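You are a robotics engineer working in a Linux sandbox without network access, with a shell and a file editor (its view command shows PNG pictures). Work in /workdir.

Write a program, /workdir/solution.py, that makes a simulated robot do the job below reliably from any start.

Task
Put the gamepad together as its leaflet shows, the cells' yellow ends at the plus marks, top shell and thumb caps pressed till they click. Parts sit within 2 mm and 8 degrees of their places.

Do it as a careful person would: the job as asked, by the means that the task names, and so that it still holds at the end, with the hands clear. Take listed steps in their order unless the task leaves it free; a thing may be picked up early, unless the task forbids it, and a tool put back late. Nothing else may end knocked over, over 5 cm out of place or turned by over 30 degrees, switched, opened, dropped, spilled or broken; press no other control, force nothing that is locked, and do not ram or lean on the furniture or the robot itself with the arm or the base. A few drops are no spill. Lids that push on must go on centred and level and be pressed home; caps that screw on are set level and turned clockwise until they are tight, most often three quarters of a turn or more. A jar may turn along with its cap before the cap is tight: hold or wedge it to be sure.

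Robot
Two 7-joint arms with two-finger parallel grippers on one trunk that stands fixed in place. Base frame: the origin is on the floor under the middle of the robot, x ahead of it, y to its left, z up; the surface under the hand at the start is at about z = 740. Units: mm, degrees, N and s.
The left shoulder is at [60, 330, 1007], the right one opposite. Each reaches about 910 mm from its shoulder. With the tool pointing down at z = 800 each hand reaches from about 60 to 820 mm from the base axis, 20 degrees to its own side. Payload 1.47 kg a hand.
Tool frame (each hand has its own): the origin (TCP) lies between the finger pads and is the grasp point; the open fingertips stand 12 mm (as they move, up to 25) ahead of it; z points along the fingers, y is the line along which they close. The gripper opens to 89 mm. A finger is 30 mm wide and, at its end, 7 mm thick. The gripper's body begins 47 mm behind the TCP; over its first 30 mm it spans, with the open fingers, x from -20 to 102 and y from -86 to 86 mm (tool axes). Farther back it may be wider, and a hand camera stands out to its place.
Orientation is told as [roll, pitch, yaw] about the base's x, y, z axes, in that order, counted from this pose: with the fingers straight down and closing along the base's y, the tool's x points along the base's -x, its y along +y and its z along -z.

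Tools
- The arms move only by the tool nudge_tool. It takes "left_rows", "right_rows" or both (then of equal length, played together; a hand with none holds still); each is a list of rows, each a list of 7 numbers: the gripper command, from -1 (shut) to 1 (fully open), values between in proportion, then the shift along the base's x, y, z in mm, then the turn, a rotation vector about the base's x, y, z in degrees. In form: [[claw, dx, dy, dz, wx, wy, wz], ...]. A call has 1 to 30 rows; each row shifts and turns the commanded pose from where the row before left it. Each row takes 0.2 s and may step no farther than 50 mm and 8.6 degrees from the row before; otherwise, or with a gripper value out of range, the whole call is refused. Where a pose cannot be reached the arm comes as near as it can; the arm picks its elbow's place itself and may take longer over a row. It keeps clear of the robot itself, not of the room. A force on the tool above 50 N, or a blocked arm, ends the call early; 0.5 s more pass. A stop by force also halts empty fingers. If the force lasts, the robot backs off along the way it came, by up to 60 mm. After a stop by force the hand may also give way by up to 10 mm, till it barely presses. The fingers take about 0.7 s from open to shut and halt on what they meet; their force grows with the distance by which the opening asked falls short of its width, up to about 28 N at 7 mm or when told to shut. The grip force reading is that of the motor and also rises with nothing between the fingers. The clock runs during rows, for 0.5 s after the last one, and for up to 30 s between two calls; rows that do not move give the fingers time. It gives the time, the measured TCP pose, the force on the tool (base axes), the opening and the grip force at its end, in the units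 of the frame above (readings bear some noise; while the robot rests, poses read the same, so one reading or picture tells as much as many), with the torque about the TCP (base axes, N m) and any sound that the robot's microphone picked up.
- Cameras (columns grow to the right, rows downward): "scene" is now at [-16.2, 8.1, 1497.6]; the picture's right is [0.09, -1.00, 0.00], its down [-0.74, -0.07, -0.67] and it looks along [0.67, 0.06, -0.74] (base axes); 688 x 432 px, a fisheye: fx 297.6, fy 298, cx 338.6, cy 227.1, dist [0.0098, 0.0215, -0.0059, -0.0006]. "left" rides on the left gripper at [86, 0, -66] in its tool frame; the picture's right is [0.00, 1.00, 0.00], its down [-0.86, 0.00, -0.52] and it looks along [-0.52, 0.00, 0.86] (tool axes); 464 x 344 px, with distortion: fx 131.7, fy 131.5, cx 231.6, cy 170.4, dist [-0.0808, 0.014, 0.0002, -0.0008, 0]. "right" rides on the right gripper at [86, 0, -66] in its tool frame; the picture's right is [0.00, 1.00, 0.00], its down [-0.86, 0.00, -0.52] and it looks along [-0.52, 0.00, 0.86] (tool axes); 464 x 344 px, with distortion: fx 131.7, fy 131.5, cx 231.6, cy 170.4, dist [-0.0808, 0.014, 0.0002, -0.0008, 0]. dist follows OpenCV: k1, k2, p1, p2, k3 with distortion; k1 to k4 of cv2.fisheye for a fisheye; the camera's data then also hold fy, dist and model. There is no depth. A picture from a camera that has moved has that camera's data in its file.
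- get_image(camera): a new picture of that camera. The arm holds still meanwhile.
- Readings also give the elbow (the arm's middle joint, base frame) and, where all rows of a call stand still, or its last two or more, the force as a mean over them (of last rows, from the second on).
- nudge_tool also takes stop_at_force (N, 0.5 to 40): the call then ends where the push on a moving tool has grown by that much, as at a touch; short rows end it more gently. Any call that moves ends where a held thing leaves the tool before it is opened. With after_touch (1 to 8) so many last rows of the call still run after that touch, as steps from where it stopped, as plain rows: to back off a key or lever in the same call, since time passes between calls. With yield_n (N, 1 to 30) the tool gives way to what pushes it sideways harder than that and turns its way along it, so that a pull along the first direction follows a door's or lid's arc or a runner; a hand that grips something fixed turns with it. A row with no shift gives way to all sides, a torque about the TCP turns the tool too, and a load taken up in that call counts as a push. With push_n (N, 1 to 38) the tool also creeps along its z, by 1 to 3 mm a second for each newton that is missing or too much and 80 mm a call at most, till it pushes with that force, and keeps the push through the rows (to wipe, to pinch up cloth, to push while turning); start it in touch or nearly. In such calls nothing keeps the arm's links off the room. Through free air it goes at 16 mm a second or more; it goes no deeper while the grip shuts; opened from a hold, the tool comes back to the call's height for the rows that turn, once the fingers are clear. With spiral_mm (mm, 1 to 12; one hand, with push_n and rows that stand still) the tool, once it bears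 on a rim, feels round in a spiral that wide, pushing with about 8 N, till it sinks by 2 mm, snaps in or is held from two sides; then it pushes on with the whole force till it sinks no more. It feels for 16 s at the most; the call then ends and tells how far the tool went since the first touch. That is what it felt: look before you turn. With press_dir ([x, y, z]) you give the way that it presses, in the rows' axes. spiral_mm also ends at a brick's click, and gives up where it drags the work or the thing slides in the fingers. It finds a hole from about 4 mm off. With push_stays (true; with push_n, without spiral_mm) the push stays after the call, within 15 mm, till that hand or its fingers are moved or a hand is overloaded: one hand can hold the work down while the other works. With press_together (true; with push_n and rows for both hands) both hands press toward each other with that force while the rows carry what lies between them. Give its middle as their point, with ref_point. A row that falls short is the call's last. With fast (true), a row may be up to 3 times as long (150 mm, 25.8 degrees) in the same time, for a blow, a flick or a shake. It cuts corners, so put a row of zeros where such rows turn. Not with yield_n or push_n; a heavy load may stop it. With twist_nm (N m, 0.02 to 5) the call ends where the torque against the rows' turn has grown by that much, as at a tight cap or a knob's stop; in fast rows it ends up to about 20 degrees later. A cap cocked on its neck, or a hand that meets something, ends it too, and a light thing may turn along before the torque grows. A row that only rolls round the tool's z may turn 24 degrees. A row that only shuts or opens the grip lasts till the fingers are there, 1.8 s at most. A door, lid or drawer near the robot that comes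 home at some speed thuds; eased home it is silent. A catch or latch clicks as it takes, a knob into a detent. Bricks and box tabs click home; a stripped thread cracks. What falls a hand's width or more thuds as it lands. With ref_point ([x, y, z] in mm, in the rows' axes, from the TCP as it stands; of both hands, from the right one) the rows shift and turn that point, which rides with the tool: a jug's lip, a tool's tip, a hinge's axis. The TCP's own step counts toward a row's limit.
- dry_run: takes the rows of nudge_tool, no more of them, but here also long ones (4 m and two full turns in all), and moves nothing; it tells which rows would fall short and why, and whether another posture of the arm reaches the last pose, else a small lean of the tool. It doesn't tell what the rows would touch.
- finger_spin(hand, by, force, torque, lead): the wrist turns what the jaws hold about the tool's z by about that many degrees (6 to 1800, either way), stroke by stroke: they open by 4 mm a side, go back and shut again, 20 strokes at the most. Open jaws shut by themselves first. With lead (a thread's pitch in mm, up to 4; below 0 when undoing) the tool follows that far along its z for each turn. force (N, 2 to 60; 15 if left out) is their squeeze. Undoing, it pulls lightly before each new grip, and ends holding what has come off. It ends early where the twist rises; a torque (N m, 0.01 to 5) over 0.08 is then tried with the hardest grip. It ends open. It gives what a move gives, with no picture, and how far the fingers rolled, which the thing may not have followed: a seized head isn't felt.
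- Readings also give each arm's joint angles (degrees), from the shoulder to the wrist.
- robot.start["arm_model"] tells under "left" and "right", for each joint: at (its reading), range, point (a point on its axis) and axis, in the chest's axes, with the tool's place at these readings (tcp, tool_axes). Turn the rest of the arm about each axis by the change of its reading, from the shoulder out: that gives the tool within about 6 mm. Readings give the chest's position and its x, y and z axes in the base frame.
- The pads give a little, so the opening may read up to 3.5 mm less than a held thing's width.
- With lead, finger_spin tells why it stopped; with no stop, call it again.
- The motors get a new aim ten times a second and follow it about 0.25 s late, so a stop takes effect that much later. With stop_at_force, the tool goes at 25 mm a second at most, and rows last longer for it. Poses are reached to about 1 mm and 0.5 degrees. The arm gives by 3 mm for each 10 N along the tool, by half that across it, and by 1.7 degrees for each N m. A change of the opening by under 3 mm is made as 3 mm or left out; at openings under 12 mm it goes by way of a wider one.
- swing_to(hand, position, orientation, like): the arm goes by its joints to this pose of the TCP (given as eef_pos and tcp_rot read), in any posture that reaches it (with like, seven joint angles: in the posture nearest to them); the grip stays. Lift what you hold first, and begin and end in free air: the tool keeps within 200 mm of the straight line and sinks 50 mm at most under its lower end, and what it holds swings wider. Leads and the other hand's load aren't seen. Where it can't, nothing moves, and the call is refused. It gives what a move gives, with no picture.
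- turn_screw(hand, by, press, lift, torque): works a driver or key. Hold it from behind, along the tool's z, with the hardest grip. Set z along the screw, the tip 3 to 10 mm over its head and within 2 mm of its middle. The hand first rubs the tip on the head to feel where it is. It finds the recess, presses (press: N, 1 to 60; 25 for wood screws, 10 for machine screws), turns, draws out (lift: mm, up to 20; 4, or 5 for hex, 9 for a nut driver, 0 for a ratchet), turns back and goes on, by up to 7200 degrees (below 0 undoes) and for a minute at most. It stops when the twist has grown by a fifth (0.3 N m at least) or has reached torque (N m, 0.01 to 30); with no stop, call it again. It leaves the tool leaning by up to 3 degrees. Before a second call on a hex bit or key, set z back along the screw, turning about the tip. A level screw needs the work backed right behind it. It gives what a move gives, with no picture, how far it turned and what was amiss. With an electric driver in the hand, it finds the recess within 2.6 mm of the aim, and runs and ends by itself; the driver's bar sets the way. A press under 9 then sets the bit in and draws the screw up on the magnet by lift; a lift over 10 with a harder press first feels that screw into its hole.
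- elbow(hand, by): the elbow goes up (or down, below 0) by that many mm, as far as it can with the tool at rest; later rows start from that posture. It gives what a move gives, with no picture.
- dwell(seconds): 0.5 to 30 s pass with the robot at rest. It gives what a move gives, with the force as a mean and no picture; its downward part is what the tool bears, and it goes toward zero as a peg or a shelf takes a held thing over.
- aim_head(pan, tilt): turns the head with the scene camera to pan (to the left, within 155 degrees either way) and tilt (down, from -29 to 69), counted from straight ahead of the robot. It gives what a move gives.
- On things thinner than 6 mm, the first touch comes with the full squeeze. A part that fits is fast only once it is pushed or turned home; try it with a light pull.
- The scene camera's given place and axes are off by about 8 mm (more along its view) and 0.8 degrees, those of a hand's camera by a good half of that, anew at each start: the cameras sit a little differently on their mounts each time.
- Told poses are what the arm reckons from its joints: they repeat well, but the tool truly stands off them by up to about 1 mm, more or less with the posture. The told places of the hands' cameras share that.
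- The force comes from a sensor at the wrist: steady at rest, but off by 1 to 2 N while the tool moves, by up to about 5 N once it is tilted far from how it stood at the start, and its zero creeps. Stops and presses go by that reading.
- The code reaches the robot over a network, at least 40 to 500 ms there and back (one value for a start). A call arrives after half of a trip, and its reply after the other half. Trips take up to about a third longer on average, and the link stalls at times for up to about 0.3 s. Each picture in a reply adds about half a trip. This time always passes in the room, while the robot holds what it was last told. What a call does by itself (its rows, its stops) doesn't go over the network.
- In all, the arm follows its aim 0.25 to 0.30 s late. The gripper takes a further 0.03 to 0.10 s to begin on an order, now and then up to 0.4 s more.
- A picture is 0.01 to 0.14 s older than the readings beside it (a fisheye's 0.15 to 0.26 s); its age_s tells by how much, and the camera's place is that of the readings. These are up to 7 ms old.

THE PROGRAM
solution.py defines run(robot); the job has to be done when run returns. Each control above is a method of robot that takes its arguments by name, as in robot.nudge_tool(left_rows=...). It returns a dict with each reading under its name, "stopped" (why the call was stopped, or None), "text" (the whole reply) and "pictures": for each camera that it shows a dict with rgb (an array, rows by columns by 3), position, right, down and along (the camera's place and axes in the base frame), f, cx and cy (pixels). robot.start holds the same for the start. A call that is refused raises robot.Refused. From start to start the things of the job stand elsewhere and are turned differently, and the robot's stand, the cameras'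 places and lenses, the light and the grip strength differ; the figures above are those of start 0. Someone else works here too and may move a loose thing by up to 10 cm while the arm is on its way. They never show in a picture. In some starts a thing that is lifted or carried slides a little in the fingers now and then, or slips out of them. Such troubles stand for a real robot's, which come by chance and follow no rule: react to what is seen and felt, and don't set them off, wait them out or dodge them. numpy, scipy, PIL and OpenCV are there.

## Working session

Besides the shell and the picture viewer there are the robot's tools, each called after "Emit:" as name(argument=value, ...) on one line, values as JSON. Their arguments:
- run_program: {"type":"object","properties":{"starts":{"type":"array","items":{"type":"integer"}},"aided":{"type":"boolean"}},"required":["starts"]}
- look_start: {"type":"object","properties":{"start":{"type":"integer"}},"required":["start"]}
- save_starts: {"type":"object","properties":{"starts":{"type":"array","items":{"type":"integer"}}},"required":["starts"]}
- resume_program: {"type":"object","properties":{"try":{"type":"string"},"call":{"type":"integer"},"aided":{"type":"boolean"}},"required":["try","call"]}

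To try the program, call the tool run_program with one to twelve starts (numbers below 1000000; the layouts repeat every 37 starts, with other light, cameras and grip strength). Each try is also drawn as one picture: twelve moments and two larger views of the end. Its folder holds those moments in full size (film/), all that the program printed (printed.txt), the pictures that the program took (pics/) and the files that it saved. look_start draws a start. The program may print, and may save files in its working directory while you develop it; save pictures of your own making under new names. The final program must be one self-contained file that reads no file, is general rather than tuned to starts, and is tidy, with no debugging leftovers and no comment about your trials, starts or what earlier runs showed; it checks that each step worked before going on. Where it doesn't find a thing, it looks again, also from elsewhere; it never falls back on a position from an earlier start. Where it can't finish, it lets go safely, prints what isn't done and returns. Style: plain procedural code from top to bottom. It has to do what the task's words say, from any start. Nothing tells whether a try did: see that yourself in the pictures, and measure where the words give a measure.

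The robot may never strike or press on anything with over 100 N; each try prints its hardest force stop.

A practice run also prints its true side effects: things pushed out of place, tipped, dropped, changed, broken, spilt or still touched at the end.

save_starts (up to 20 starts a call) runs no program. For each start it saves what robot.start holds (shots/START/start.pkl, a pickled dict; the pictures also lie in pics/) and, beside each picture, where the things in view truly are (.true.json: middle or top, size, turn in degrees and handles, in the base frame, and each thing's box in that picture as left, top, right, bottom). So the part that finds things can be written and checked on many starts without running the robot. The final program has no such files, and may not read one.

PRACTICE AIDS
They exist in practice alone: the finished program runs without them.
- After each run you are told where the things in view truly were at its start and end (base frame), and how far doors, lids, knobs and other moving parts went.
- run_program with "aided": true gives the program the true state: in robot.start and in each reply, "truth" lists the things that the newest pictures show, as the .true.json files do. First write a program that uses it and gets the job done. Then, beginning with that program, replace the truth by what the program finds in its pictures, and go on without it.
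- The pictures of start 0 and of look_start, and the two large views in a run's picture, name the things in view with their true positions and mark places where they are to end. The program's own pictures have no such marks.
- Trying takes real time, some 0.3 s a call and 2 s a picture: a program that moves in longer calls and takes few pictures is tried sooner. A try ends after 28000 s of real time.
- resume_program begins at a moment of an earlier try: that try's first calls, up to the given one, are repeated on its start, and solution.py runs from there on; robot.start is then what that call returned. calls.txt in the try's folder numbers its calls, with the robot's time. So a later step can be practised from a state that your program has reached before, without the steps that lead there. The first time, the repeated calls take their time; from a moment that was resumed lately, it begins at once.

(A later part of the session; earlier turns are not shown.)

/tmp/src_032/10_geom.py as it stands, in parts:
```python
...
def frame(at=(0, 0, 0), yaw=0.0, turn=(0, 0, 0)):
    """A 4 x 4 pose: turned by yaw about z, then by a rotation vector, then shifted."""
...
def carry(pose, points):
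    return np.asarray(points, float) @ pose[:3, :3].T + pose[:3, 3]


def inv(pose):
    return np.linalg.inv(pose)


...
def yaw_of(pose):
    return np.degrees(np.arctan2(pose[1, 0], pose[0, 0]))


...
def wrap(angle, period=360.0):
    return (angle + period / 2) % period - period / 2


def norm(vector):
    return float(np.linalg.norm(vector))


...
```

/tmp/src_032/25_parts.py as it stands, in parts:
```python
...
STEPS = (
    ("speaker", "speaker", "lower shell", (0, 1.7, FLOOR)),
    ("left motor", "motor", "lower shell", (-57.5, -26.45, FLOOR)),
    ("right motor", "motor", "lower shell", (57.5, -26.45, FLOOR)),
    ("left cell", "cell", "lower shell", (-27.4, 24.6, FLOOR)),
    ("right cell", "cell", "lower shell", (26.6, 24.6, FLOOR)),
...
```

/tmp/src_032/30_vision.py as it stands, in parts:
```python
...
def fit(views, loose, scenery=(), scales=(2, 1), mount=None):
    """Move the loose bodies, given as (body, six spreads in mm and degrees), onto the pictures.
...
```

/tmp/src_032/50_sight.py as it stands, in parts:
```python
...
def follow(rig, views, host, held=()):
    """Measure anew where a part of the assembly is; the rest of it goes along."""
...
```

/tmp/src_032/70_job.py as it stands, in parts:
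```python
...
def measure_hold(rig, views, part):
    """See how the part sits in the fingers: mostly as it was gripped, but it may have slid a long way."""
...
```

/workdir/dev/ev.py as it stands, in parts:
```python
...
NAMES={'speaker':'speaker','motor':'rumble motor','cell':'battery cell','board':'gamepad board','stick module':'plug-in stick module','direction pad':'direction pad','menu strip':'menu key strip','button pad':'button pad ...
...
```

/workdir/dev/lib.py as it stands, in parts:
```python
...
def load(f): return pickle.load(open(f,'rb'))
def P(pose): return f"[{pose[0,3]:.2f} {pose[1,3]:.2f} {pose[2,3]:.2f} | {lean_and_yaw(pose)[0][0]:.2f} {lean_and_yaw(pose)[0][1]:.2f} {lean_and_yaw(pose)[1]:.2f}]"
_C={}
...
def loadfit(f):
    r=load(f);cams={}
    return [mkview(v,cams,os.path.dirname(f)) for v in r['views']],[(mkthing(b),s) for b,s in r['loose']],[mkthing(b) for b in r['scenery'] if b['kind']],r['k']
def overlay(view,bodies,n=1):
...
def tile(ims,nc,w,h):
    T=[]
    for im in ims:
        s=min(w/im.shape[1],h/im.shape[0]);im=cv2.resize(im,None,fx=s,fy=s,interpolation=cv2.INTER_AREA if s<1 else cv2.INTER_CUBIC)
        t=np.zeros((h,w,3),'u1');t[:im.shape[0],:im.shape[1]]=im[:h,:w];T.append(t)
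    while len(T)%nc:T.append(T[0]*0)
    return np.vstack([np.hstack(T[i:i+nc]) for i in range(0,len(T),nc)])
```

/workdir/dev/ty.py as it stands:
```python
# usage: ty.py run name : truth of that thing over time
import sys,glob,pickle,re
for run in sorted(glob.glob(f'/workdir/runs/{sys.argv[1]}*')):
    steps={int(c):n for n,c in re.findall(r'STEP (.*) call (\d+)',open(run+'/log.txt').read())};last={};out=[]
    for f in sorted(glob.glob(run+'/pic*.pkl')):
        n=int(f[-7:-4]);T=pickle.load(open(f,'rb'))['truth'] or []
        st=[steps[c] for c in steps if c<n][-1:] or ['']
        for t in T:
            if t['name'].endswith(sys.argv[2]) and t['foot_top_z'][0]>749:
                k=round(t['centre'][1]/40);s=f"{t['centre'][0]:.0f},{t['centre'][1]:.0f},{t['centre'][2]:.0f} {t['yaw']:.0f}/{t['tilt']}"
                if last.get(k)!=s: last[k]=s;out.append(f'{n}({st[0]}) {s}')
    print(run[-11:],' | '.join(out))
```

```bash
cd /workdir && grep -A62 "STEP top shell" runs/032_start22/log.txt | grep -v "^  c.*touch$" | cut -c1-170; python3 dev/ty.py 032_start22 "top shell"; python3 - <<'E'
import pickle
T=pickle.load(open('/workdir/runs/032_start22/pic299.pkl','rb'))['truth']
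print([t for t in T if 'motor' in t['name']][0])
E
ls shots | head -3; ls shots/0 shots/0/pics 2>/dev/null
```

```text
STEP top shell call 269 t 507.9 real 732
   SEARCH top shell [6, 8, 10, 13, 15, 17] [765.1 -35.7 740.0 | 0.0 0.0 -82.5] 3 2.07
   SEARCH top shell [271] [765.4 -36.2 740.0 | 0.0 0.0 -82.5] 1 2.07
   fit060 [0.9  0.88] top shell [765.3 -36.2 740.0 | 0.0 0.0 -82.6] d[-0.0, -0.1, -0.0, 0.0, 0.0, -0.2]
      JUDGE 1.62
  c274 [775.5 -36.0 795.1 | 1.5 -13.7 97.6] F[0.0, 0.1, 0.9] w73.6 {'stop_at_force': 5} 
  c275 [775.4 -35.9 770.4 | 1.6 -13.7 97.7] F[-0.1, 0.5, 0.9] w73.6 {'stop_at_force': 5} 
  c276 [775.7 -34.9 771.7 | 1.9 -14.2 97.4] F[-0.3, 0.2, 3.0] w58.8  
   fit061 [0.68] lower shell [580.6 -19.0 748.0 | 0.0 0.0 -90.3] d[-0.3, -0.8, 0.0, -0.0, 0.0, -1.0]
   fit062 [0.67] top shell held [3.2 17.2 -27.1 | 14.3 -3.0 179.4] d[2.4, 0.3, 1.0, 0.0, -2.9, -0.9]
      JUDGE 0.75
   TOUCH [ 0.3 -0.5] 4.9 -1.5
   TOUCH [-0.   0.6] 5.2 -1.5
   TOUCH [-1.2  0.3] 4.7 -1.5
   TOUCH [ 1.3 -0.3] 4.8 -1.5
   TOUCH [-0.6 -0.6] 5.2 -1.5
   TOUCH [0.5 0.9] 5.4 -1.5
   TOUCH [ 0.5 -1.7] 4.2 -1.5
   TOUCH [-1.3  1.4] 5.5 -1.5
   TOUCH [2.  0.8] 4.9 -1.5
   fit063 [0.6] lower shell [580.1 -20.6 748.0 | -0.0 -0.0 -89.7] d[1.6, -0.5, 0.0, 0.0, -0.0, 0.6]
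   fit064 [0.68] top shell held [1.2 17.6 -26.1 | 13.7 -0.4 179.6] d[-1.4, 0.5, 1.4, -0.7, 2.5, 0.6]
      JUDGE 0.75
   fit065 [0.68] top shell held [1.2 17.6 -26.1 | 13.6 -0.5 179.7] d[-1.4, 0.5, 1.3, -0.7, 2.4, 0.6]
   TOUCH [ 1.1 -0.3] 3.9 -1.5
   TOUCH [-0.5 -0.4] 4.9 -1.5
   TOUCH [ 0.1 -2.7] 7.3 -1.5
   TOUCH [-1.2 -1.5] 6.2 -1.5
   TOUCH [ 0.5 -0.6] 3.4 -1.5
  c310 [591.8 -23.0 792.6 | -0.4 -13.7 90.7] F[0.2, 0.6, 0.3] w65.9  
   fit066 [0.73] top shell [581.7 -21.1 759.8 | 0.0 0.0 -88.9] d[0.5, 1.6, -0.0, 0.0, 0.0, 0.7]
      JUDGE 1.53
   PROBE 1.6
  c316 [596.6 -21.5 806.0 | 0.1 -1.0 -90.2] F[-6.2, -3.2, 22.0] w0.0 {'push_n': 22} heard: snap 
   PROBE 0.2
STEP left cap call 319 t 607.9 real 956
   fit067 [0.8  0.81] top shell [581.4 -19.7 761.1 | 0.1 -0.6 -89.4] d[-0.9, 1.1, 1.3, 0.6, 0.1, 0.3]
   fit068 [0.63 0.57] stick module [586.2 -1.1 764.9 | 0.0 0.0 -89.4] d[0.5, 0.7, -0.0, 0.0, 0.0, -0.0]
   SEARCH thumb cap [6, 8, 10, 13, 15, 17] [738.4 -224.1 744.0 | 0.0 0.0 0.0] 9 2.05
   SEARCH thumb cap [325] [738.2 -225.1 744.0 | 0.0 0.0 0.0] 2 2.01
   fit069 [0.89 0.63] thumb cap [738.2 -225.0 744.0 | 0.0 0.0 -89.4] d[-0.0, -0.0, 0.0, 0.0, 0.0, 0.0]
      JUDGE 1.46
  c328 [738.9 -225.1 788.5 | -0.2 0.1 -89.6] F[0.0, 0.3, 0.7] w28.4 {'stop_at_force': 5} 
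  c329 [738.4 -225.0 775.9 | -0.2 0.1 -89.6] F[-0.2, 0.3, 0.8] w28.4 {'stop_at_force': 5} 
  c330 [738.3 -225.0 775.8 | -0.2 0.1 -89.1] F[-0.1, 0.2, 1.0] w18.1  
   fit070 [0.8] top shell [581.8 -20.1 760.1 | 0.0 -0.1 -89.4] d[0.5, 0.4, 0.3, 0.1, 0.0, 0.1]
   fit071 [0.34] thumb cap held [0.7 0.4 -31.0 | 0.9 -6.3 -0.4] d[-0.3, 0.3, 0.7, 0.8, -6.5, -0.1]
032_start22 279(top shell) 580,-19,805 -89/0 | 299(top shell) 579,-21,804 -90/3 | 313(top shell) 581,-21,772 -89/0 | 321(left cap) 581,-20,771 -90/0
{'name': 'rumble motor', 'centre': [555.0, -78.0, 761.0], 'size': [20.0, 20.0, 20.0], 'yaw': -90.0, 'tilt': 0, 'foot_top_z': [751.0, 771.0]}
0
1
10
shots/0:
pics
start.pkl

shots/0/pics:
000_left.json
000_left.png
000_left.true.json
000_right.json
000_right.png
000_right.true.json
000_scene.json
000_scene.png
000_scene.true.json
```

```bash
cd /workdir && for s in 22 23 24 26 27 28; do echo "== $s"; grep -E "STEP|fit[0-9]+ \[[0-9. ]*\] (board \[|lower shell \[)" runs/032_start$s/log.txt | awk '/STEP board/{f=1} /STEP top/{f=0} f' | sed -E 's/ call.*//; s/ +fit[0-9]+//; s/ 762.7 \| -?0.0 -?0.0//; s/d\[.*//; s/STEP/\n/' | tr -d '\n' | cut -c1-620; echo; done; python3 dev/ty.py 032 "board" | cut -c1-300
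```

```text
== 22
 board [0.66 0.73] board [759.8 152.8 752.0 | 0.0 0.0 -88.4]  [0.77] lower shell [580.0 -19.3 748.0 | 0.1 -0.0 -89.8]  [0.7] board [596.1 -19.3 -89.9]  left stick [0.75] board [597.3 -19.3 762.8 | -0.1 0.1 -89.5]  right stick [0.79] board [596.7 -18.7 762.7 | -0.1 0.3 -89.2]  direction pad [0.62] board [597.0 -18.2 -89.2]  menu strip [0.73] board [597.2 -18.5 763.0 | -0.1 0.2 -88.8]  button pad [0.71] board [597.0 -19.1 762.7 | 0.0 0.2 -89.3] 

== 23
 board [0.71 0.72] board [723.5 254.6 752.0 | 0.0 0.0 -78.9]  [0.79] lower shell [529.7 30.5 747.9 | 0.1 -0.0 -90.1]  [0.67] board [545.2 30.6 -90.0]  left stick [0.74] board [546.2 31.0 762.8 | -0.1 0.0 -89.2]  right stick [0.76] board [546.1 31.5 762.8 | -0.1 0.2 -89.0]  direction pad [0.59] board [546.2 32.7 -89.4] 

== 24
 board [0.73 0.73] board [759.0 128.9 752.0 | 0.0 0.0 -89.7]  [0.79] lower shell [580.3 -20.1 748.0 | 0.0 0.0 -90.4]  [0.68] board [595.8 -21.4 -90.6]  left stick [0.77] board [596.7 -19.9 762.8 | -0.0 -0.1 -90.0]  right stick [0.79] board [596.5 -19.2 762.5 | -0.1 0.2 -90.2]  direction pad [0.65] board [596.1 -17.8 762.7 | -0.1 -0.0 -90.1]  [0.62] board [596.6 -17.3 -90.1]  menu strip [0.72] board [596.5 -18.1 762.9 | -0.2 0.2 -89.9]  button pad [0.71] board [596.5 -18.2 762.4 | -0.1 0.3 -90.1] 

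== 26
 board [0.67 0.69] board [696.4 219.2 752.0 | 0.0 0.0 -81.8]  [0.78] lower shell [530.8 30.1 748.0 | 0.0 0.0 -90.0]  [0.67] board [546.7 30.9 -89.7]  left stick [0.75] board [546.7 31.3 762.7 | -0.1 0.1 -89.0]  right stick [0.79] board [546.2 31.5 762.6 | -0.2 0.3 -89.4]  direction pad [0.67] board [546.1 32.4 762.7 | -0.1 0.0 -89.8]  menu strip [0.74] board [546.8 32.0 762.9 | -0.2 0.2 -89.4]  button pad [0.69] board [546.7 31.5 762.7 | -0.0 0.2 -89.1] 

== 27
 board [0.72 0.75] board [708.3 160.0 752.0 | 0.0 0.0 -79.7]  [0.77] lower shell [530.5 -69.3 747.9 | 0.1 -0.0 -90.1]  [0.72] board [546.4 -69.2 -90.5]  left stick [0.75] board [547.3 -70.1 762.8 | -0.0 -0.0 -90.2]  right stick [0.8] board [546.8 -70.4 762.7 | -0.2 0.3 -90.0]  direction pad [0.62] board [546.9 -69.0 762.8 | -0.1 -0.0 -90.2]  [0.66] board [546.2 -69.4 762.8 | -0.0 0.0 -89.2]  menu strip [0.75] board [546.7 -69.3 763.0 | -0.0 0.2 -88.7]  button pad [0.72] board [547.0 -69.6 762.5 | -0.1 0.3 -88.8] 

== 28
 board [0.72 0.75] board [757.9 109.9 752.0 | 0.0 0.0 -94.4]  [0.78] lower shell [580.1 -68.6 748.0 | 0.1 -0.0 -90.0]  [0.75] board [596.2 -68.6 -90.1]  left stick [0.76] board [595.8 -68.6 762.7 | -0.2 0.2 -90.0]  right stick [0.8] board [594.9 -68.8 762.7 | -0.1 0.2 -89.9]  direction pad [0.65] board [595.1 -67.9 -89.9]  [0.63] board [596.4 -68.1 762.8 | 0.0 0.0 -90.0]  [0.66] board [596.2 -67.8 -90.5]  [0.6] board [595.9 -68.5 -91.0]  menu strip [0.71] board [596.7 -69.2 762.8 | -0.0 0.2 -90.1]  button pad [0.7] board [596.5 -69.3 762.5 | 0.0 0.2 -90.5] 

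032_start22 6() 760,152,755 -88/0 | 162(board) 596,-21,780 -90/0 | 168(board) 596,-20,766 -90/0 | 174(left stick) 597,-20,766 -90/0 | 188(left stick) 596,-20,766 -90/0 | 209(right stick) 596,-19,766 -90/0 | 228(direction pad) 596,-19,766 -89/0 | 233(menu strip) 596,-19,766 -90/0 | 299(top shell) 595
032_start23 6() 724,254,755 -79/0 | 160(board) 546,30,779 -90/0 | 166(board) 546,30,766 -90/0 | 191(right stick) 546,31,766 -90/0 | 260(direction pad) 546,29,766 -90/0
032_start24 6() 758,129,755 -90/0 | 168(board) 595,-20,779 -90/0 | 174(board) 596,-21,766 -91/0 | 194(left stick) 596,-20,766 -91/0 | 215(right stick) 595,-20,766 -90/0 | 220(direction pad) 596,-20,766 -90/0 | 266(direction pad) 596,-19,766 -91/0 | 295(direction pad) 596,-19,766 -90/0
032_start26 6() 696,219,755 -82/0 | 160(board) 547,30,779 -91/0 | 166(board) 546,30,766 -90/0 | 188(left stick) 546,31,766 -90/0 | 266(button pad) 546,31,766 -89/0 | 290(top shell) 546,30,766 -90/0 | 301(left cap) 546,29,766 -90/0 | 332(right cap) 547,30,766 -90/0
032_start27 6() 709,159,755 -80/0 | 164(board) 546,-72,780 -90/0 | 170(board) 546,-70,766 -91/0 | 176(left stick) 546,-70,766 -90/0 | 271(direction pad) 545,-70,766 -89/0 | 300(direction pad) 546,-70,766 -89/0 | 357(top shell) 546,-69,766 -89/0 | 388(top shell) 545,-70,766 -90/0 | 416(top shell) 546
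032_start28 6() 758,109,755 -94/0 | 170(board) 596,-69,779 -90/0 | 176(board) 596,-69,766 -90/0 | 196(left stick) 595,-69,766 -90/0 | 267(direction pad) 596,-69,766 -90/0 | 279(direction pad) 596,-70,766 -90/0 | 295(direction pad) 596,-70,766 -91/0 | 326(direction pad) 596,-69,766 -91/0 | 397(direct
```

```bash
cd /workdir && export OMP_NUM_THREADS=1 OPENBLAS_NUM_THREADS=1 && for r in runs/020* runs/02[678]*; do echo -n "$r "; grep -E "STEP|fit[0-9]+ \[?[0-9. ]*\]? (board \[)" $r/log.txt | awk '/STEP right stick/{f=1} /STEP button/{f=0} f' | sed -E 's/ call.*//; s/ +fit[0-9]+//; s/ 76[0-9].[0-9] \|.*//; s/STEP//; s/board//' | tr -d '\n' | cut -c1-200; echo; done; cat dev/vf.py; cat > dev/t10.py <<'E'
exec(open('/workdir/dev/lib.py').read())
ims=[]
for f in ('032_start23/fit046','032_start24/fit046'):
    _C.clear();V,L,S,k=loadfit(f'/workdir/runs/{f}.pkl');print(L[0][0]['kind'],P(L[0][0]['pose']))
    print(fit(V,L,S),P(L[0][0]['pose']),P(V[0]['tool']))
    ims+=overlay(V[0],[L[0][0]]+S)
cv2.imwrite('dev/a.png',tile(ims,2,620,420))
E
grep -A9 "STEP direction" runs/032_start24/log.txt | grep fit | cut -c1-60; python3 dev/t10.py
```

```text
runs/020_start13  right stick 0.74  [595.8 -19.1 direction pad 0.65  [594.4 -18.0 menu strip 0.72  [594.9 -18.7

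runs/020_start17  right stick 0.81  [547.6 79.1 direction pad 0.61  [546.7 80.3 menu strip 0.76  [547.0 80.4

runs/020_start21  right stick 0.79  [647.3 30.2 direction pad 0.66  [647.3 31.4 menu strip 0.73  [647.3 30.8

runs/020_start25  right stick 0.79  [645.7 -119.6 direction pad 0.66  [645.4 -118.2 menu strip 0.71  [645.8 -118.9

runs/020_start30  right stick 0.79  [545.2 80.7 direction pad 0.57  [545.4 82.2 menu strip 0.75  [546.1 82.3

runs/020_start4  right stick 0.76  [646.7 -19.3 direction pad 0.62  [645.6 -18.6 menu strip 0.70  [645.8 -19.1

runs/026_start41  right stick 0.77  [646.0 -19.1 direction pad 0.65  [646.3 -17.9 menu strip 0.71  [646.4 -18.6

runs/026_start50 
runs/026_start54  right stick 0.72  [546.8 80.3 direction pad 0.62  [546.8 81.5 menu strip 0.73  [547.3 81.5

runs/026_start62 
runs/027_start5  right stick 0.78  [597.5 -118.8 direction pad 0.60  [597.0 -118.5 menu strip 0.73  [597.7 -119.0

runs/027_start50  right stick 0.77  [596.2 -20.0 0.76  [596.8 -20.6 0.77  [597.2 -20.2 direction pad 0.62  [596.3 -19.1 menu strip 0.74  [596.7 -19.0

runs/027_start6  right stick 0.77  [597.0 -70.7 direction pad 0.66  [596.5 -70.1 menu strip 0.74  [597.4 -70.2

runs/027_start62 
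runs/028_start11 
runs/028_start12 
runs/028_start14 
runs/028_start62 
runs/028_start8 
runs/028_start9  right stick 0.79  [596.4 -18.8 direction pad 0.63  [597.0 -18.0 menu strip

# usage: vf.py run ncols size fit numbers...   (re-runs the fits and shows picture + overlay)
from lib import *
run=sorted(glob.glob(f'/workdir/runs/{sys.argv[1]}*'))[0];nc=int(sys.argv[2]);sz=int(sys.argv[3]);ims=[]
for n in sys.argv[4:]:
    V,L,S,k=loadfit(f'{run}/fit{int(n):03d}.pkl')
    a=fit(V,L,S,**k);print(n,np.round(a,2),[(b['kind'],P(b['pose'])) for b,_ in L])
    for v in V[-2:]:
        o=overlay(v,[b for b,_ in L]+S,len(L))
        if o:
            o[0]=cv2.putText(o[0].copy(),n,(2,12),0,.45,(0,0,255),1);ims+=o
cv2.imwrite('/workdir/dev/a.png',tile(ims,nc,sz,sz))
   fit046 [0.91 0.74] direction pad [578.3 -157.5 744.0 | 0.
   fit047 [0.65] board [596.1 -17.8 762.7 | -0.1 -0.0 -90.1]
   fit048 [0.3] direction pad held [-2.3 0.2 -30.6 | 1.0 -2.
board [546.12 31.54 762.70 | 0.00 0.00 -89.04]
[0.5947834253311157] [546.24 32.66 762.73 | -0.03 -0.01 -89.39] [553.20 81.30 809.28 | 0.00 -0.30 -89.50]
direction pad [578.37 -157.48 744.00 | 0.00 0.00 176.11]
[0.9129296541213989, 0.7386245131492615] [578.34 -157.48 744.00 | 0.00 0.00 176.17] [576.20 -227.90 819.62 | 0.20 -0.20 -90.20]
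```

```bash
cd /workdir && export OMP_NUM_THREADS=1 OPENBLAS_NUM_THREADS=1 && sed -i "s#'032_start24/fit046'#'032_start24/fit047'#" dev/t10.py && python3 dev/t10.py
```

```text
board [546.12 31.54 762.70 | 0.00 0.00 -89.04]
[0.5947834253311157] [546.24 32.66 762.73 | -0.03 -0.01 -89.39] [553.20 81.30 809.28 | 0.00 -0.30 -89.50]
board [596.54 -19.19 762.71 | 0.00 0.00 -90.23]
[0.6467718482017517] [596.12 -17.81 762.72 | -0.06 -0.02 -90.07] [604.90 29.70 808.32 | 0.00 0.30 -90.10]
```

View /workdir/dev/a.png

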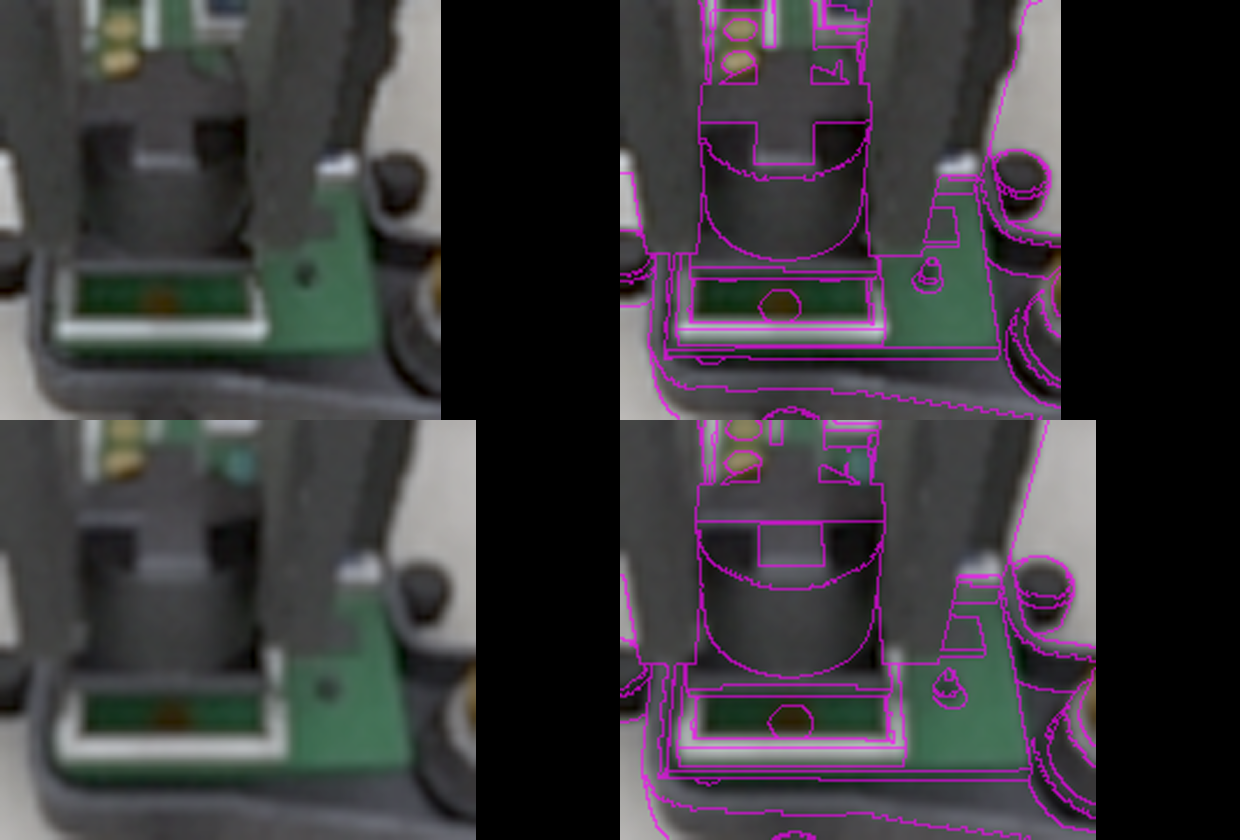

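```bash
cd /workdir && export OMP_NUM_THREADS=1 OPENBLAS_NUM_THREADS=1 && cat > dev/ab.py <<'E'
# usage: ab.py kinds(comma) runs... : aiming error (true held-minus-seat less the estimate), in the seat's frame
from ev import *
import re
NAMES['lower shell']='lower shell'
def inserts(runs):
    for run in [r for a in runs for r in sorted(glob.glob(f'/workdir/runs/{a}*'))]:
        if not os.path.exists(run+'/log.txt'): continue
        lib._C.clear();pics=sorted(glob.glob(run+'/pic*.pkl'))
        for blk in open(run+'/log.txt').read().split('STEP ')[1:]:
            name=blk.split(' call')[0];L=[l for l in blk.split('\n') if l.strip().startswith('fit')]
            for i,l in enumerate(L):
                if ' held ' in l and ' held ' not in L[i-1]:
                    yield run,name,f"{run}/{L[i-1].split()[0]}.pkl",pics
                    break
def true_of(pics,n,name,near,span=40):
    for f in sorted(pics,key=lambda f:abs(int(f[-7:-4])-n)):
        if abs(int(f[-7:-4])-n)>span: break
        T=[t for t in load(f)['truth'] or [] if t['name']==name and norm(t['centre'][:2]-near[:2])<6]
        if T: return T[0]
if __name__=='__main__':
  R={}
  for run,name,f,pics in inserts(sys.argv[2:]):
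    _,kd,hn,place=[s for s in STEPS if s[0]==name][0]
    if kd not in sys.argv[1].split(',') and sys.argv[1]!='all': continue
    try: V,L,S,k=loadfit(f)
    except Exception as e: continue
    host=L[0][0];part=[s for s in S if s['hand']][0];v=V[0]
    rig=SimpleNamespace(built={i:s for i,s in enumerate([host]+[s for s in S if not s['hand']])})
    tp=true_of(pics,v['n'],NAMES[kd],(v['tool']@part['pose'])[:3,3],0);th=true_of(pics,v['n'],NAMES[host['kind']],host['pose'][:3,3],8)
    if not tp or not th: continue
    follow(rig,V,host,[part]);measure_hold(rig,V,part)
    Rm=host['pose'][:3,:3].T;pp=v['tool']@part['pose']
    seat=pp[:3,3];loc=carry(inv(host['pose']),seat)
    eh=Rm@(carry(frame((*th['centre'][:2],host['pose'][2,3]),yaw_of(host['pose'])),loc)-seat)
    ep=Rm@(tp['centre']-carry(pp,(0,0,part['height']/2)))
    R.setdefault(name,[]).append([*eh[:2],*ep,*(ep-eh)[:2],wrap(tp['yaw']-yaw_of(pp)-th['yaw']+yaw_of(host['pose']),part['period'] or 1e-3),tp['tilt']])
  for n,a in R.items():
    a=np.array(a);m,s=a.mean(0),a.std(0)
    print(f'{n:14s} n{len(a):2d} host',m[:2].round(1),s[:2].round(1),'part',m[2:5].round(1),s[2:5].round(1),'AIM',m[5:7].round(2),s[5:7].round(1),'yaw',m[7].round(1),s[7].round(1))
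E
cd dev && time python3 ab.py all 020 026 027 028 032
```

```text
speaker        n24 host [ 0.2 -0.2] [0.3 0.4] part [ 0.2  0.3 -0.3] [0.4 0.5 0.4] AIM [-0.04  0.46] [0.3 0.4] yaw -0.0 0.0
left motor     n22 host [ 0.2 -0.2] [0.3 0.3] part [ 0.2 -0.   0. ] [0.6 0.4 0.5] AIM [-0.01  0.15] [0.6 0.4] yaw -0.6 1.5
right motor    n20 host [ 0.7 -0.2] [0.5 0.5] part [0.4 0.3 0.1] [0.5 0.4 0.5] AIM [-0.29  0.56] [0.4 0.5] yaw 0.5 1.7
left cell      n21 host [ 0.1 -0. ] [0.4 0.5] part [ 0.5 -0.1  0.3] [0.5 0.4 0.5] AIM [ 0.33 -0.14] [0.5 0.5] yaw -0.1 0.4
right cell     n22 host [ 0.2 -0.2] [0.3 0.6] part [ 0.5 -0.2  0.2] [0.4 0.5 0.5] AIM [ 0.37 -0.01] [0.5 0.5] yaw -0.4 0.5
board          n18 host [0.2 0.3] [0.4 0.5] part [ 0.3 -0.1 -0.6] [0.6 0.4 0.4] AIM [ 0.15 -0.33] [0.5 0.6] yaw 0.1 0.4
left stick     n17 host [ 0.9 -0.4] [0.5 0.6] part [-0.3  0.2  0.4] [0.6 0.6 0.4] AIM [-1.23  0.59] [0.4 0.5] yaw 0.5 0.5
right stick    n18 host [ 0.6 -0.4] [0.5 0.4] part [-0.4  0.2  0.4] [0.6 0.6 0.5] AIM [-1.    0.55] [0.5 0.5] yaw 0.3 0.6
direction pad  n18 host [ 1.4 -0.4] [0.6 0.4] part [-0.1 -0.1  0.4] [0.7 0.6 0.6] AIM [-1.51  0.29] [0.6 0.5] yaw 0.3 0.5
menu strip     n16 host [ 0.8 -0.8] [0.5 0.5] part [-0.4  0.   1.1] [0.6 0.5 0.6] AIM [-1.19  0.82] [0.5 0.5] yaw 0.7 0.5
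button pad     n17 host [ 0.5 -0.8] [0.6 0.5] part [-0.   0.1  0.4] [0.7 0.4 0.4] AIM [-0.5   0.86] [0.4 0.6] yaw 0.5 0.6
top shell      n15 host [0.1 0.2] [0.5 0.7] part [ 0.8 -0.   0.5] [0.8 0.7 0.7] AIM [ 0.67 -0.21] [0.5 0.8] yaw 0.1 0.5
left cap       n15 host [-0.3 -0. ] [0.8 0.8] part [-0.5  0.1  0.6] [0.9 0.6 0.5] AIM [-0.22  0.15] [0.9 0.5] yaw -0.0 0.0
right cap      n15 host [0.3 0.2] [0.5 0.9] part [-0.4  0.1 -0.2] [0.6 0.5 0.6] AIM [-0.73 -0.13] [0.6 0.7] yaw 0.0 0.0
real	1m35.137s
user	1m34.917s
sys	0m0.160s
```

```bash
cd /workdir && export OMP_NUM_THREADS=1 OPENBLAS_NUM_THREADS=1 && python3 - <<'E'
import glob,pickle,collections
C=collections.defaultdict(collections.Counter)
for f in glob.glob('/workdir/runs/032*/pic*.pkl')[::3]:
    for t in pickle.load(open(f,'rb'))['truth'] or []:
        if t['tilt']==0: C[t['name']][(*t['foot_top_z'],t['centre'][2])]+=1
for n,c in C.items():
    if 'plug' not in n[-4:]: print(n,[(tuple(int(x) for x in k),v) for k,v in c.most_common(4)])
E
python3 - <<'E'
s=open('/workdir/dev/ab.py').read()
s=s.replace("    follow(rig,V,host,[part])","    for b in rig.built.values():\n        if b['pose'][2,3]>762 and b['kind']!='top shell': b['pose'][2,3]+=float(os.environ.get('DZ',0))\n    follow(rig,V,host,[part])")
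open('/workdir/dev/ab.py','w').write(s)
E
cd dev; DZ=-0.7 python3 ab.py "stick module,direction pad,menu strip,button pad" 020 026 027 028 032
```

```text
rumble motor [((751, 771, 761), 222), ((744, 764, 754), 97), ((765, 785, 775), 3)]
battery cell [((751, 761, 756), 156), ((744, 754, 749), 147), ((751, 762, 756), 2), ((767, 777, 772), 2)]
speaker [((744, 754, 749), 33), ((751, 761, 756), 24)]
gamepad board [((762, 769, 766), 102), ((752, 759, 755), 83), ((776, 783, 780), 1)]
direction pad [((744, 765, 754), 115), ((764, 785, 775), 48), ((740, 761, 750), 8), ((777, 798, 787), 1)]
button pad [((744, 765, 755), 152), ((764, 785, 775), 36)]
menu key strip [((744, 764, 754), 136), ((764, 784, 774), 35), ((777, 797, 787), 1)]
top shell [((740, 762, 751), 157), ((760, 782, 771), 26), ((761, 784, 772), 2), ((794, 817, 805), 1)]
lower shell [((748, 768, 758), 140)]
inner parts tray [((740, 749, 744), 131)]
keys tray [((740, 749, 744), 103)]
board rest [((740, 752, 746), 82)]
leaflet [((740, 1005, 873), 31)]
plug-in stick module [((764, 788, 776), 134), ((744, 767, 756), 132), ((764, 787, 776), 16), ((777, 801, 789), 3)]
red thumb cap [((744, 759, 751), 266), ((781, 796, 788), 7), ((782, 797, 789), 4), ((797, 813, 805), 1)]
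stick jig [((740, 829, 785), 15)]
wiring chart [((740, 1005, 873), 2)]
left stick     n17 host [ 0.6 -0.5] [0.5 0.6] part [-0.4  0.2  0.4] [0.6 0.6 0.4] AIM [-1.    0.72] [0.4 0.5] yaw 0.5 0.5
right stick    n18 host [ 0.5 -0.4] [0.5 0.4] part [-0.4  0.2  0.4] [0.6 0.6 0.6] AIM [-0.9   0.64] [0.5 0.4] yaw 0.3 0.6
direction pad  n18 host [ 0.9 -0.4] [0.6 0.5] part [-0.1 -0.1  0.4] [0.7 0.5 0.6] AIM [-1.07  0.29] [0.6 0.5] yaw 0.3 0.4
menu strip     n16 host [ 0.7 -0.7] [0.5 0.5] part [-0.4  0.   1.1] [0.6 0.5 0.6] AIM [-1.05  0.7 ] [0.5 0.5] yaw 0.6 0.6
button pad     n17 host [ 0.5 -0.6] [0.7 0.5] part [-0.   0.1  0.4] [0.7 0.4 0.5] AIM [-0.51  0.64] [0.4 0.5] yaw 0.5 0.6
```

```bash
cd /workdir && export OMP_NUM_THREADS=1 OPENBLAS_NUM_THREADS=1 && cat > dev/t11.py <<'E'
import glob,pickle,collections,numpy as np
R=collections.defaultdict(set)
for run in sorted(glob.glob('/workdir/runs/0[23]*')):
  for f in glob.glob(run+'/pic*.pkl')[::2]:
    T=pickle.load(open(f,'rb'))['truth'] or []
    B=[t for t in T if t['name']=='gamepad board' and t['foot_top_z'][0]==762 and t['tilt']==0 and abs(t['yaw']+90)<2]
    if not B: continue
    b=B[0];shell=any(t['name']=='top shell' and t['foot_top_z'][0]==760 for t in T)
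    for t in T:
        if t['foot_top_z'][0]==764 and t['tilt']==0:
            d=np.subtract(t['centre'],b['centre'])[:2];a=np.radians(b['yaw']);x,y=d[0]*np.cos(a)+d[1]*np.sin(a),-d[0]*np.sin(a)+d[1]*np.cos(a)
            R[t['name'],x>5,shell].add((run,round(x,1),round(y,1)))
for k,v in sorted(R.items()):
    a=np.array([p[1:] for p in v]);print(k,len(a),a.mean(0).round(2),a.std(0).round(2),a.min(0),a.max(0))
E
python3 dev/t11.py; cd dev; python3 ev.py board 026 027 028 032
```

```text
('button pad', np.True_, False) 31 [48.4   8.51] [0.48 0.47] [48.  8.] [49.1  9. ]
('button pad', np.True_, True) 30 [48.43  8.33] [0.5  0.53] [47.9  7. ] [49.  9.]
('direction pad', np.False_, False) 45 [-49.5    8.34] [0.49 0.59] [-50.1   7. ] [-48.9  10. ]
('direction pad', np.False_, True) 28 [-49.36   8.18] [0.48 0.38] [-50.1   8. ] [-49.   9.]
('menu key strip', np.False_, False) 37 [-0.46 16.51] [0.52 0.5 ] [-1.3 16. ] [ 0.3 17. ]
('menu key strip', np.False_, True) 29 [-0.46 16.38] [0.49 0.49] [-1. 16.] [ 0. 17.]
('plug-in stick module', np.False_, False) 55 [-19.63 -10.84] [0.5  0.54] [-20.2 -12. ] [-18.8 -10. ]
('plug-in stick module', np.False_, True) 28 [-19.74 -10.76] [0.43 0.42] [-20. -11.] [-19. -10.]
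('plug-in stick module', np.True_, False) 55 [ 18.39 -10.68] [0.51 0.51] [ 17.8 -11.3] [19.2 -9.7]
('plug-in stick module', np.True_, True) 30 [ 18.47 -10.76] [0.49 0.56] [ 18. -12.] [ 19. -10.]
nadir  18 mean [ 0.46 -0.4   0.02 -0.03  1.53  0.65] sd [0.46 0.49 0.   0.36 0.06 0.05] min [1.39 0.51] maxyaw 0.8
hover  18 mean [ 0.16 -0.06  0.02 -0.13  1.62  0.84] sd [0.5  0.55 0.   0.38 0.06 0.03] min [1.45 0.75] maxyaw 0.9
both   18 mean [ 0.31 -0.16  0.02 -0.16  1.6   0.84] sd [0.49 0.52 0.   0.41 0.06 0.03] min [1.45 0.75] maxyaw 0.9
held0  12 mean [ 0.42 -0.12 -0.31 -0.16  0.    0.  ] sd [0.85 0.46 0.45 0.34 0.   0.  ] min [0. 0.] maxyaw 0.7
held1  12 mean [ 0.32 -0.1   0.63 -0.04  1.59  0.84] sd [0.65 0.48 0.36 0.26 0.04 0.05] min [1.48 0.67] maxyaw 0.5
held3  12 mean [ 0.32 -0.09  0.64 -0.03  1.59  0.84] sd [0.64 0.5  0.4  0.25 0.04 0.05] min [1.47 0.67] maxyaw 0.5
seat   75 mean [-0.47  0.37 -0.98  0.36  1.52  0.79] sd [0.7  0.56 0.   0.36 0.12 0.1 ] min [1.25 0.55] maxyaw 1.2
```

```bash
cd /workdir && cat dev/res.py dev/topx.py; grep -A12 "STEP right cap" runs/032_start26/log.txt | grep fit | cut -c1-150;  for s in 22 24 26 27 28; do for c in left right; do echo -n "$s $c: "; awk "/STEP $c cap/{f=1;next} /STEP/{f=0} f" runs/032_start$s/log.txt | grep TOUCH | tail -1; done; done
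```

```text
def restore(robot,run,call):
    import glob
    run=glob.glob(f'/workdir/runs/{run}*')[0]
    s=pickle.load(open(f'{run}/state{call:03d}.pkl','rb'));_CALLS[0]=call
    rig=SimpleNamespace(robot=robot,reading=robot.start,claw=s['claw'],camera={},built={},aim=s['aim'],zero=s['zero'],working=s['working'],clicked=False,survey=[],knocks=0,spare=s.get('spare') or (s['built']['fixture'][1][0,3]-150,s['built']['fixture'][1][1,3],TABLE))
    for v in s['survey']:
        p=pickle.load(open(f"{run}/pic{v['pic']:03d}.pkl",'rb'))['pic'];h=v['hand']
        if h not in rig.camera: rig.camera[h]=new_camera(p,s['mount'][h])
        rig.survey.append(dict(hand=h,image=balanced(p['rgb']),tool=v['tool'],camera=rig.camera[h],fingers=[],n=v['pic'],width=v['width']))
    for n,(k,pose) in s['built'].items(): rig.built[n]=new_thing(k,pose)
    return rig
def go_on(rig,count=99):
    for name,kind,host,place in [s for s in STEPS if s[0] not in rig.built][:count]:
        part=put_in(rig,kind,rig.built[host],frame(place))
        if part is None: break
        rig.built[name]=part
    look_down(rig,rig.working,rig.built['lower shell']['pose'][:3,3],170,20)
from types import SimpleNamespace
import glob
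def tpose(t): return frame((*t['centre'][:2],t['foot_top_z'][0]),t['yaw'])
def restore(robot,run,fitno,picno):
    rig=SimpleNamespace(robot=robot,reading=robot.start,claw={'left':-0.5,'right':-1.},camera={},built={},aim={},zero={'left':0.,'right':0.},working='right')
    r=pickle.load(open(f'{run}/fit{fitno:03d}.pkl','rb'));p=pickle.load(open(f'{run}/pic{r["views"][0]["pic"]:03d}.pkl','rb'))
    rig.camera['right']=new_camera(p['pic'],r['views'][0]['mount'])
    rig.zero['right']=float([l for l in open(run+'/log.txt') if l.startswith('CAL right')][0].split('(')[-1].split(')')[0])
    for i,b in enumerate([r['loose'][0][0]]+r['scenery']):
        if not b['hand']: rig.built[b['kind'] if b['kind'] not in rig.built else b['kind']+str(i)]=new_thing(b['kind'],b['pose'])
    for h in SIDE: rig.aim[h]=hand_pose(rig,h)
    return rig
def run(robot):
    s,hand=(2,'right') if robot.start['right_eef_pos'][1]>-200 else (10,'left')
    run=f'/workdir/runs/011_start{s}';rig=restore(robot,run,67,0);rig.claw[hand]=0.4;rig.camera['left']=rig.camera['right']
    top=rig.built['top shell'];set_claw(rig,hand,0)
    for x,y in ((0,16),(-33,0),(33,0),(0,-6))[:4 if s==2 else 0]+((0,16),):
        spot=frame(carry(top['pose'],(x,y,22+tip_drop(0))),90*SIDE[hand] if x==0 else 180)
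        travel(rig,hand,shifted(spot,z=12),30);move(rig,hand,shifted(spot,z=-8),step=1.0,stop_at_force=3)
        b=np.radians(bearing(hand,spot[:3,3]));inw=-np.array([np.cos(b),np.sin(b),0])
        send(rig,hand,[[*(inw*0.5),0,0,0]]*5+[[0]*6]*3,push_n=22);rig.aim[hand]=hand_pose(rig,hand)
        if 'snap' in rig.reading['text']: break
    else:
        for a in (180,0,90,270,225,45,135,315):
            d=np.array([np.cos(np.radians(a)),np.sin(np.radians(a)),0])
            send(rig,hand,[[*(inw*0.5),0,0,0]]*5+[[*(d*0.7),0,0,0]]*5+[[0]*6]*1,push_n=22);rig.aim[hand]=hand_pose(rig,hand)
            v=look(rig,hand);note('T',a,[(t['centre'],t['yaw'],t['tilt'],t['foot_top_z']) for t in v['truth'] if 'shell' in t['name'] or 'dir' in t['name']])
            if [t for t in v['truth'] if t['name']=='top shell'][0]['foot_top_z'][1]<782.5 and hand_pose(rig,hand)[2,3]<806.9: break
    move(rig,hand,shifted(rig.aim[hand],z=30));v=look(rig,hand)
    note('T',[(t['centre'],t['yaw'],t['tilt'],t['foot_top_z']) for t in v['truth'] if 'shell' in t['name']])
   fit072 [0.79 0.83] top shell [530.6 29.9 760.7 | -0.1 -0.1 -89.7] d[-0.3, -0.7, 0.9, 0.1, -0.1, -0.5]
   fit073 [0.63 0.69] stick module [535.6 11.8 764.9 | 0.0 0.0 -89.7] d[-0.9, 0.5, -0.0, 0.0, 0.0, -0.0]
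   fit074 [0.89 0.82] thumb cap [710.9 -141.2 744.0 | 0.0 0.0 -89.7] d[0.1, 0.0, 0.0, 0.0, 0.0, -0.0]
   fit075 [0.81] top shell [530.8 30.4 760.6 | 0.3 -0.2 -89.3] d[-0.5, 0.2, 0.8, 0.2, 0.3, 0.4]
   fit076 [0.47] thumb cap held [-0.2 0.5 -30.8 | 1.7 -4.4 -0.2] d[-0.9, 0.2, 1.7, 1.7, -4.4, 0.0]
22 left:    TOUCH [-0.5 -0.2] 0.2 -1.5
22 right:    TOUCH [ 0.1 -0.5] 0.7 -1.5
24 left:    TOUCH [-0.2  0.1] 0.8 -1.5
24 right:    TOUCH [ 0.2 -1.6] 0.6 -1.5
26 left:    TOUCH [0.3 0.2] 0.0 -1.5
26 right:    TOUCH [ 0.3 -1.4] 1.3 -1.5
27 left:    TOUCH [ 0.1 -0.1] 0.1 -1.5
27 right:    TOUCH [ 0.8 -0.8] 0.8 -1.5
28 left:    TOUCH [0.6 0.7] 0.2 -1.5
28 right:    TOUCH [-0.1 -1. ] 0.4 -1.5
```

```bash
cd /workdir && python3 - <<'E'
import glob,re,numpy as np,os
for side in('left','right'):
  A=[]
  for run in sorted(glob.glob('runs/02[6-9]*')+glob.glob('runs/032*')):
    for blk in open(run+'/log.txt').read().split('STEP ')[1:]:
        if not blk.startswith(side+' cap') or 'SNAP' not in blk.upper() or 'let fall' in blk: continue
        T=re.findall(r'TOUCH \[ ?(\S+) +(\S+) *\] (\S+)',blk);st=re.findall(r'stick module \[(\S+) (\S+)',blk);ts=re.findall(r'top shell \[(\S+) (\S+)',blk);h=re.findall(r'cap held \[(\S+) (\S+) (\S+) \| (\S+) (\S+)',blk)
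        hp=re.findall(r'c\d+ \[(\S+) (\S+) \S+ \| \S+ \S+ (\S+)\].*\n +TOUCH',blk)[-1]
        f=lambda x:np.array(x,float)
        a=[len(T),*f(T[-1][:2]),*(f(st[-1])-f(ts[0])),*(f(ts[1])-f(ts[0])),*f(h[-1])[[0,1,3,4]],*(f(hp[:2])-f(ts[-1])),float(hp[2])]
        A.append(a);print(side,run[5:],np.round(a,1).tolist())
  print(np.mean(A,0).round(2),np.std(A,0).round(2),sep='\n')
E
```

```text
left 026_start41 [33.0, 0.0, 0.5, 5.4, 19.2, -0.1, -0.6, -0.2, 0.4, 2.2, -0.3, 4.5, 21.2, 89.8]
left 026_start54 [4.0, 0.4, -0.3, 4.6, 18.3, 0.5, -0.2, 0.4, -0.1, -0.2, -0.4, 4.9, 19.2, -90.1]
left 027_start5 [15.0, 0.6, 0.4, 4.5, 18.3, -0.2, -0.2, 0.4, 0.1, 0.0, -0.6, 4.9, 19.7, -89.1]
left 027_start50 [2.0, -0.2, 0.2, 5.1, 19.0, 0.2, -0.2, 0.0, 0.2, 0.0, -0.3, 4.7, 20.1, -90.4]
left 027_start6 [3.0, 0.7, -0.5, 4.8, 19.0, 0.1, -0.1, 0.7, 0.0, -0.0, -0.6, 5.4, 19.9, -89.9]
left 029_start12 [2.0, 0.1, -0.3, 4.7, 19.4, -0.4, 0.3, 0.6, -0.2, -0.9, -0.3, 4.5, 20.5, -89.4]
left 032_start22 [4.0, -0.5, -0.2, 4.8, 18.6, 0.4, -0.4, 0.1, 0.1, 0.2, -0.7, 4.3, 19.1, -89.0]
left 032_start24 [2.0, -0.2, 0.1, 4.4, 19.7, 0.8, -0.2, 0.3, 0.0, -0.2, -0.7, 3.9, 20.6, -89.4]
left 032_start26 [3.0, 0.3, 0.2, 4.1, 18.9, 0.0, 0.2, -0.2, 0.2, 0.0, -0.8, 4.0, 19.6, -89.3]
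left 032_start27 [2.0, 0.1, -0.1, 4.0, 19.7, 0.1, -0.2, -0.5, 0.2, -0.0, -0.8, 3.9, 19.8, -89.8]
left 032_start28 [1.0, 0.6, 0.7, 4.1, 19.0, 0.5, 0.0, 0.4, -0.2, -0.3, -0.4, 4.6, 20.8, -90.1]
[ 6.450e+00  1.700e-01  6.000e-02  4.590e+00  1.901e+01  1.700e-01
 -1.500e-01  1.800e-01  6.000e-02  7.000e-02 -5.400e-01  4.510e+00
  2.005e+01 -7.334e+01]
[ 9.16  0.37  0.36  0.41  0.46  0.34  0.24  0.36  0.18  0.73  0.19  0.45
  0.63 51.59]
right 026_start41 [3.0, -0.2, -0.9, 5.1, -19.4, 0.3, 0.2, 0.4, 0.0, -0.2, -0.2, 4.9, -19.0, -90.1]
right 026_start54 [3.0, -0.0, 0.5, 4.5, -19.3, 0.1, 0.4, 0.4, -0.1, -0.2, -0.2, 4.5, -17.5, -89.6]
right 027_start5 [11.0, 1.3, -0.6, 5.1, -18.9, -0.4, 0.3, 0.9, -0.2, -0.4, -0.8, 6.4, -18.1, -89.8]
right 027_start50 [4.0, 0.3, -0.6, 5.4, -18.7, 0.0, 0.7, 0.7, 0.2, 0.2, -0.6, 5.7, -17.9, -90.1]
right 027_start6 [5.0, 0.3, -0.3, 4.8, -18.6, -0.5, 0.4, 0.4, -0.1, -0.1, 0.0, 5.2, -17.5, -90.4]
right 032_start22 [14.0, 0.1, -0.5, 4.9, -19.4, 0.0, 0.5, 0.5, -0.2, -0.4, -0.8, 5.1, -18.9, -89.5]
right 032_start24 [15.0, 0.2, -1.6, 5.2, -17.8, 0.1, 0.5, 0.2, 0.0, -0.3, -0.1, 5.3, -18.2, -89.4]
right 032_start26 [18.0, 0.3, -1.4, 5.0, -18.1, 0.2, 0.5, 0.2, 0.3, 0.4, -0.8, 5.3, -18.7, -89.3]
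right 032_start27 [4.0, 0.8, -0.8, 4.4, -18.2, -0.1, 0.7, 0.6, 0.2, -0.1, 0.0, 5.1, -17.4, -89.5]
right 032_start28 [8.0, -0.1, -1.0, 5.3, -19.0, 0.0, 0.4, 0.4, 0.1, -0.1, -0.5, 5.2, -18.8, -90.3]
[ 8.500e+00  3.000e-01 -7.200e-01  4.970e+00 -1.874e+01 -3.000e-02
  4.600e-01  4.700e-01  2.000e-02 -1.200e-01 -4.000e-01  5.270e+00
 -1.820e+01 -8.980e+01]
[5.32 0.42 0.56 0.31 0.54 0.24 0.15 0.21 0.17 0.24 0.32 0.48 0.59 0.38]
```

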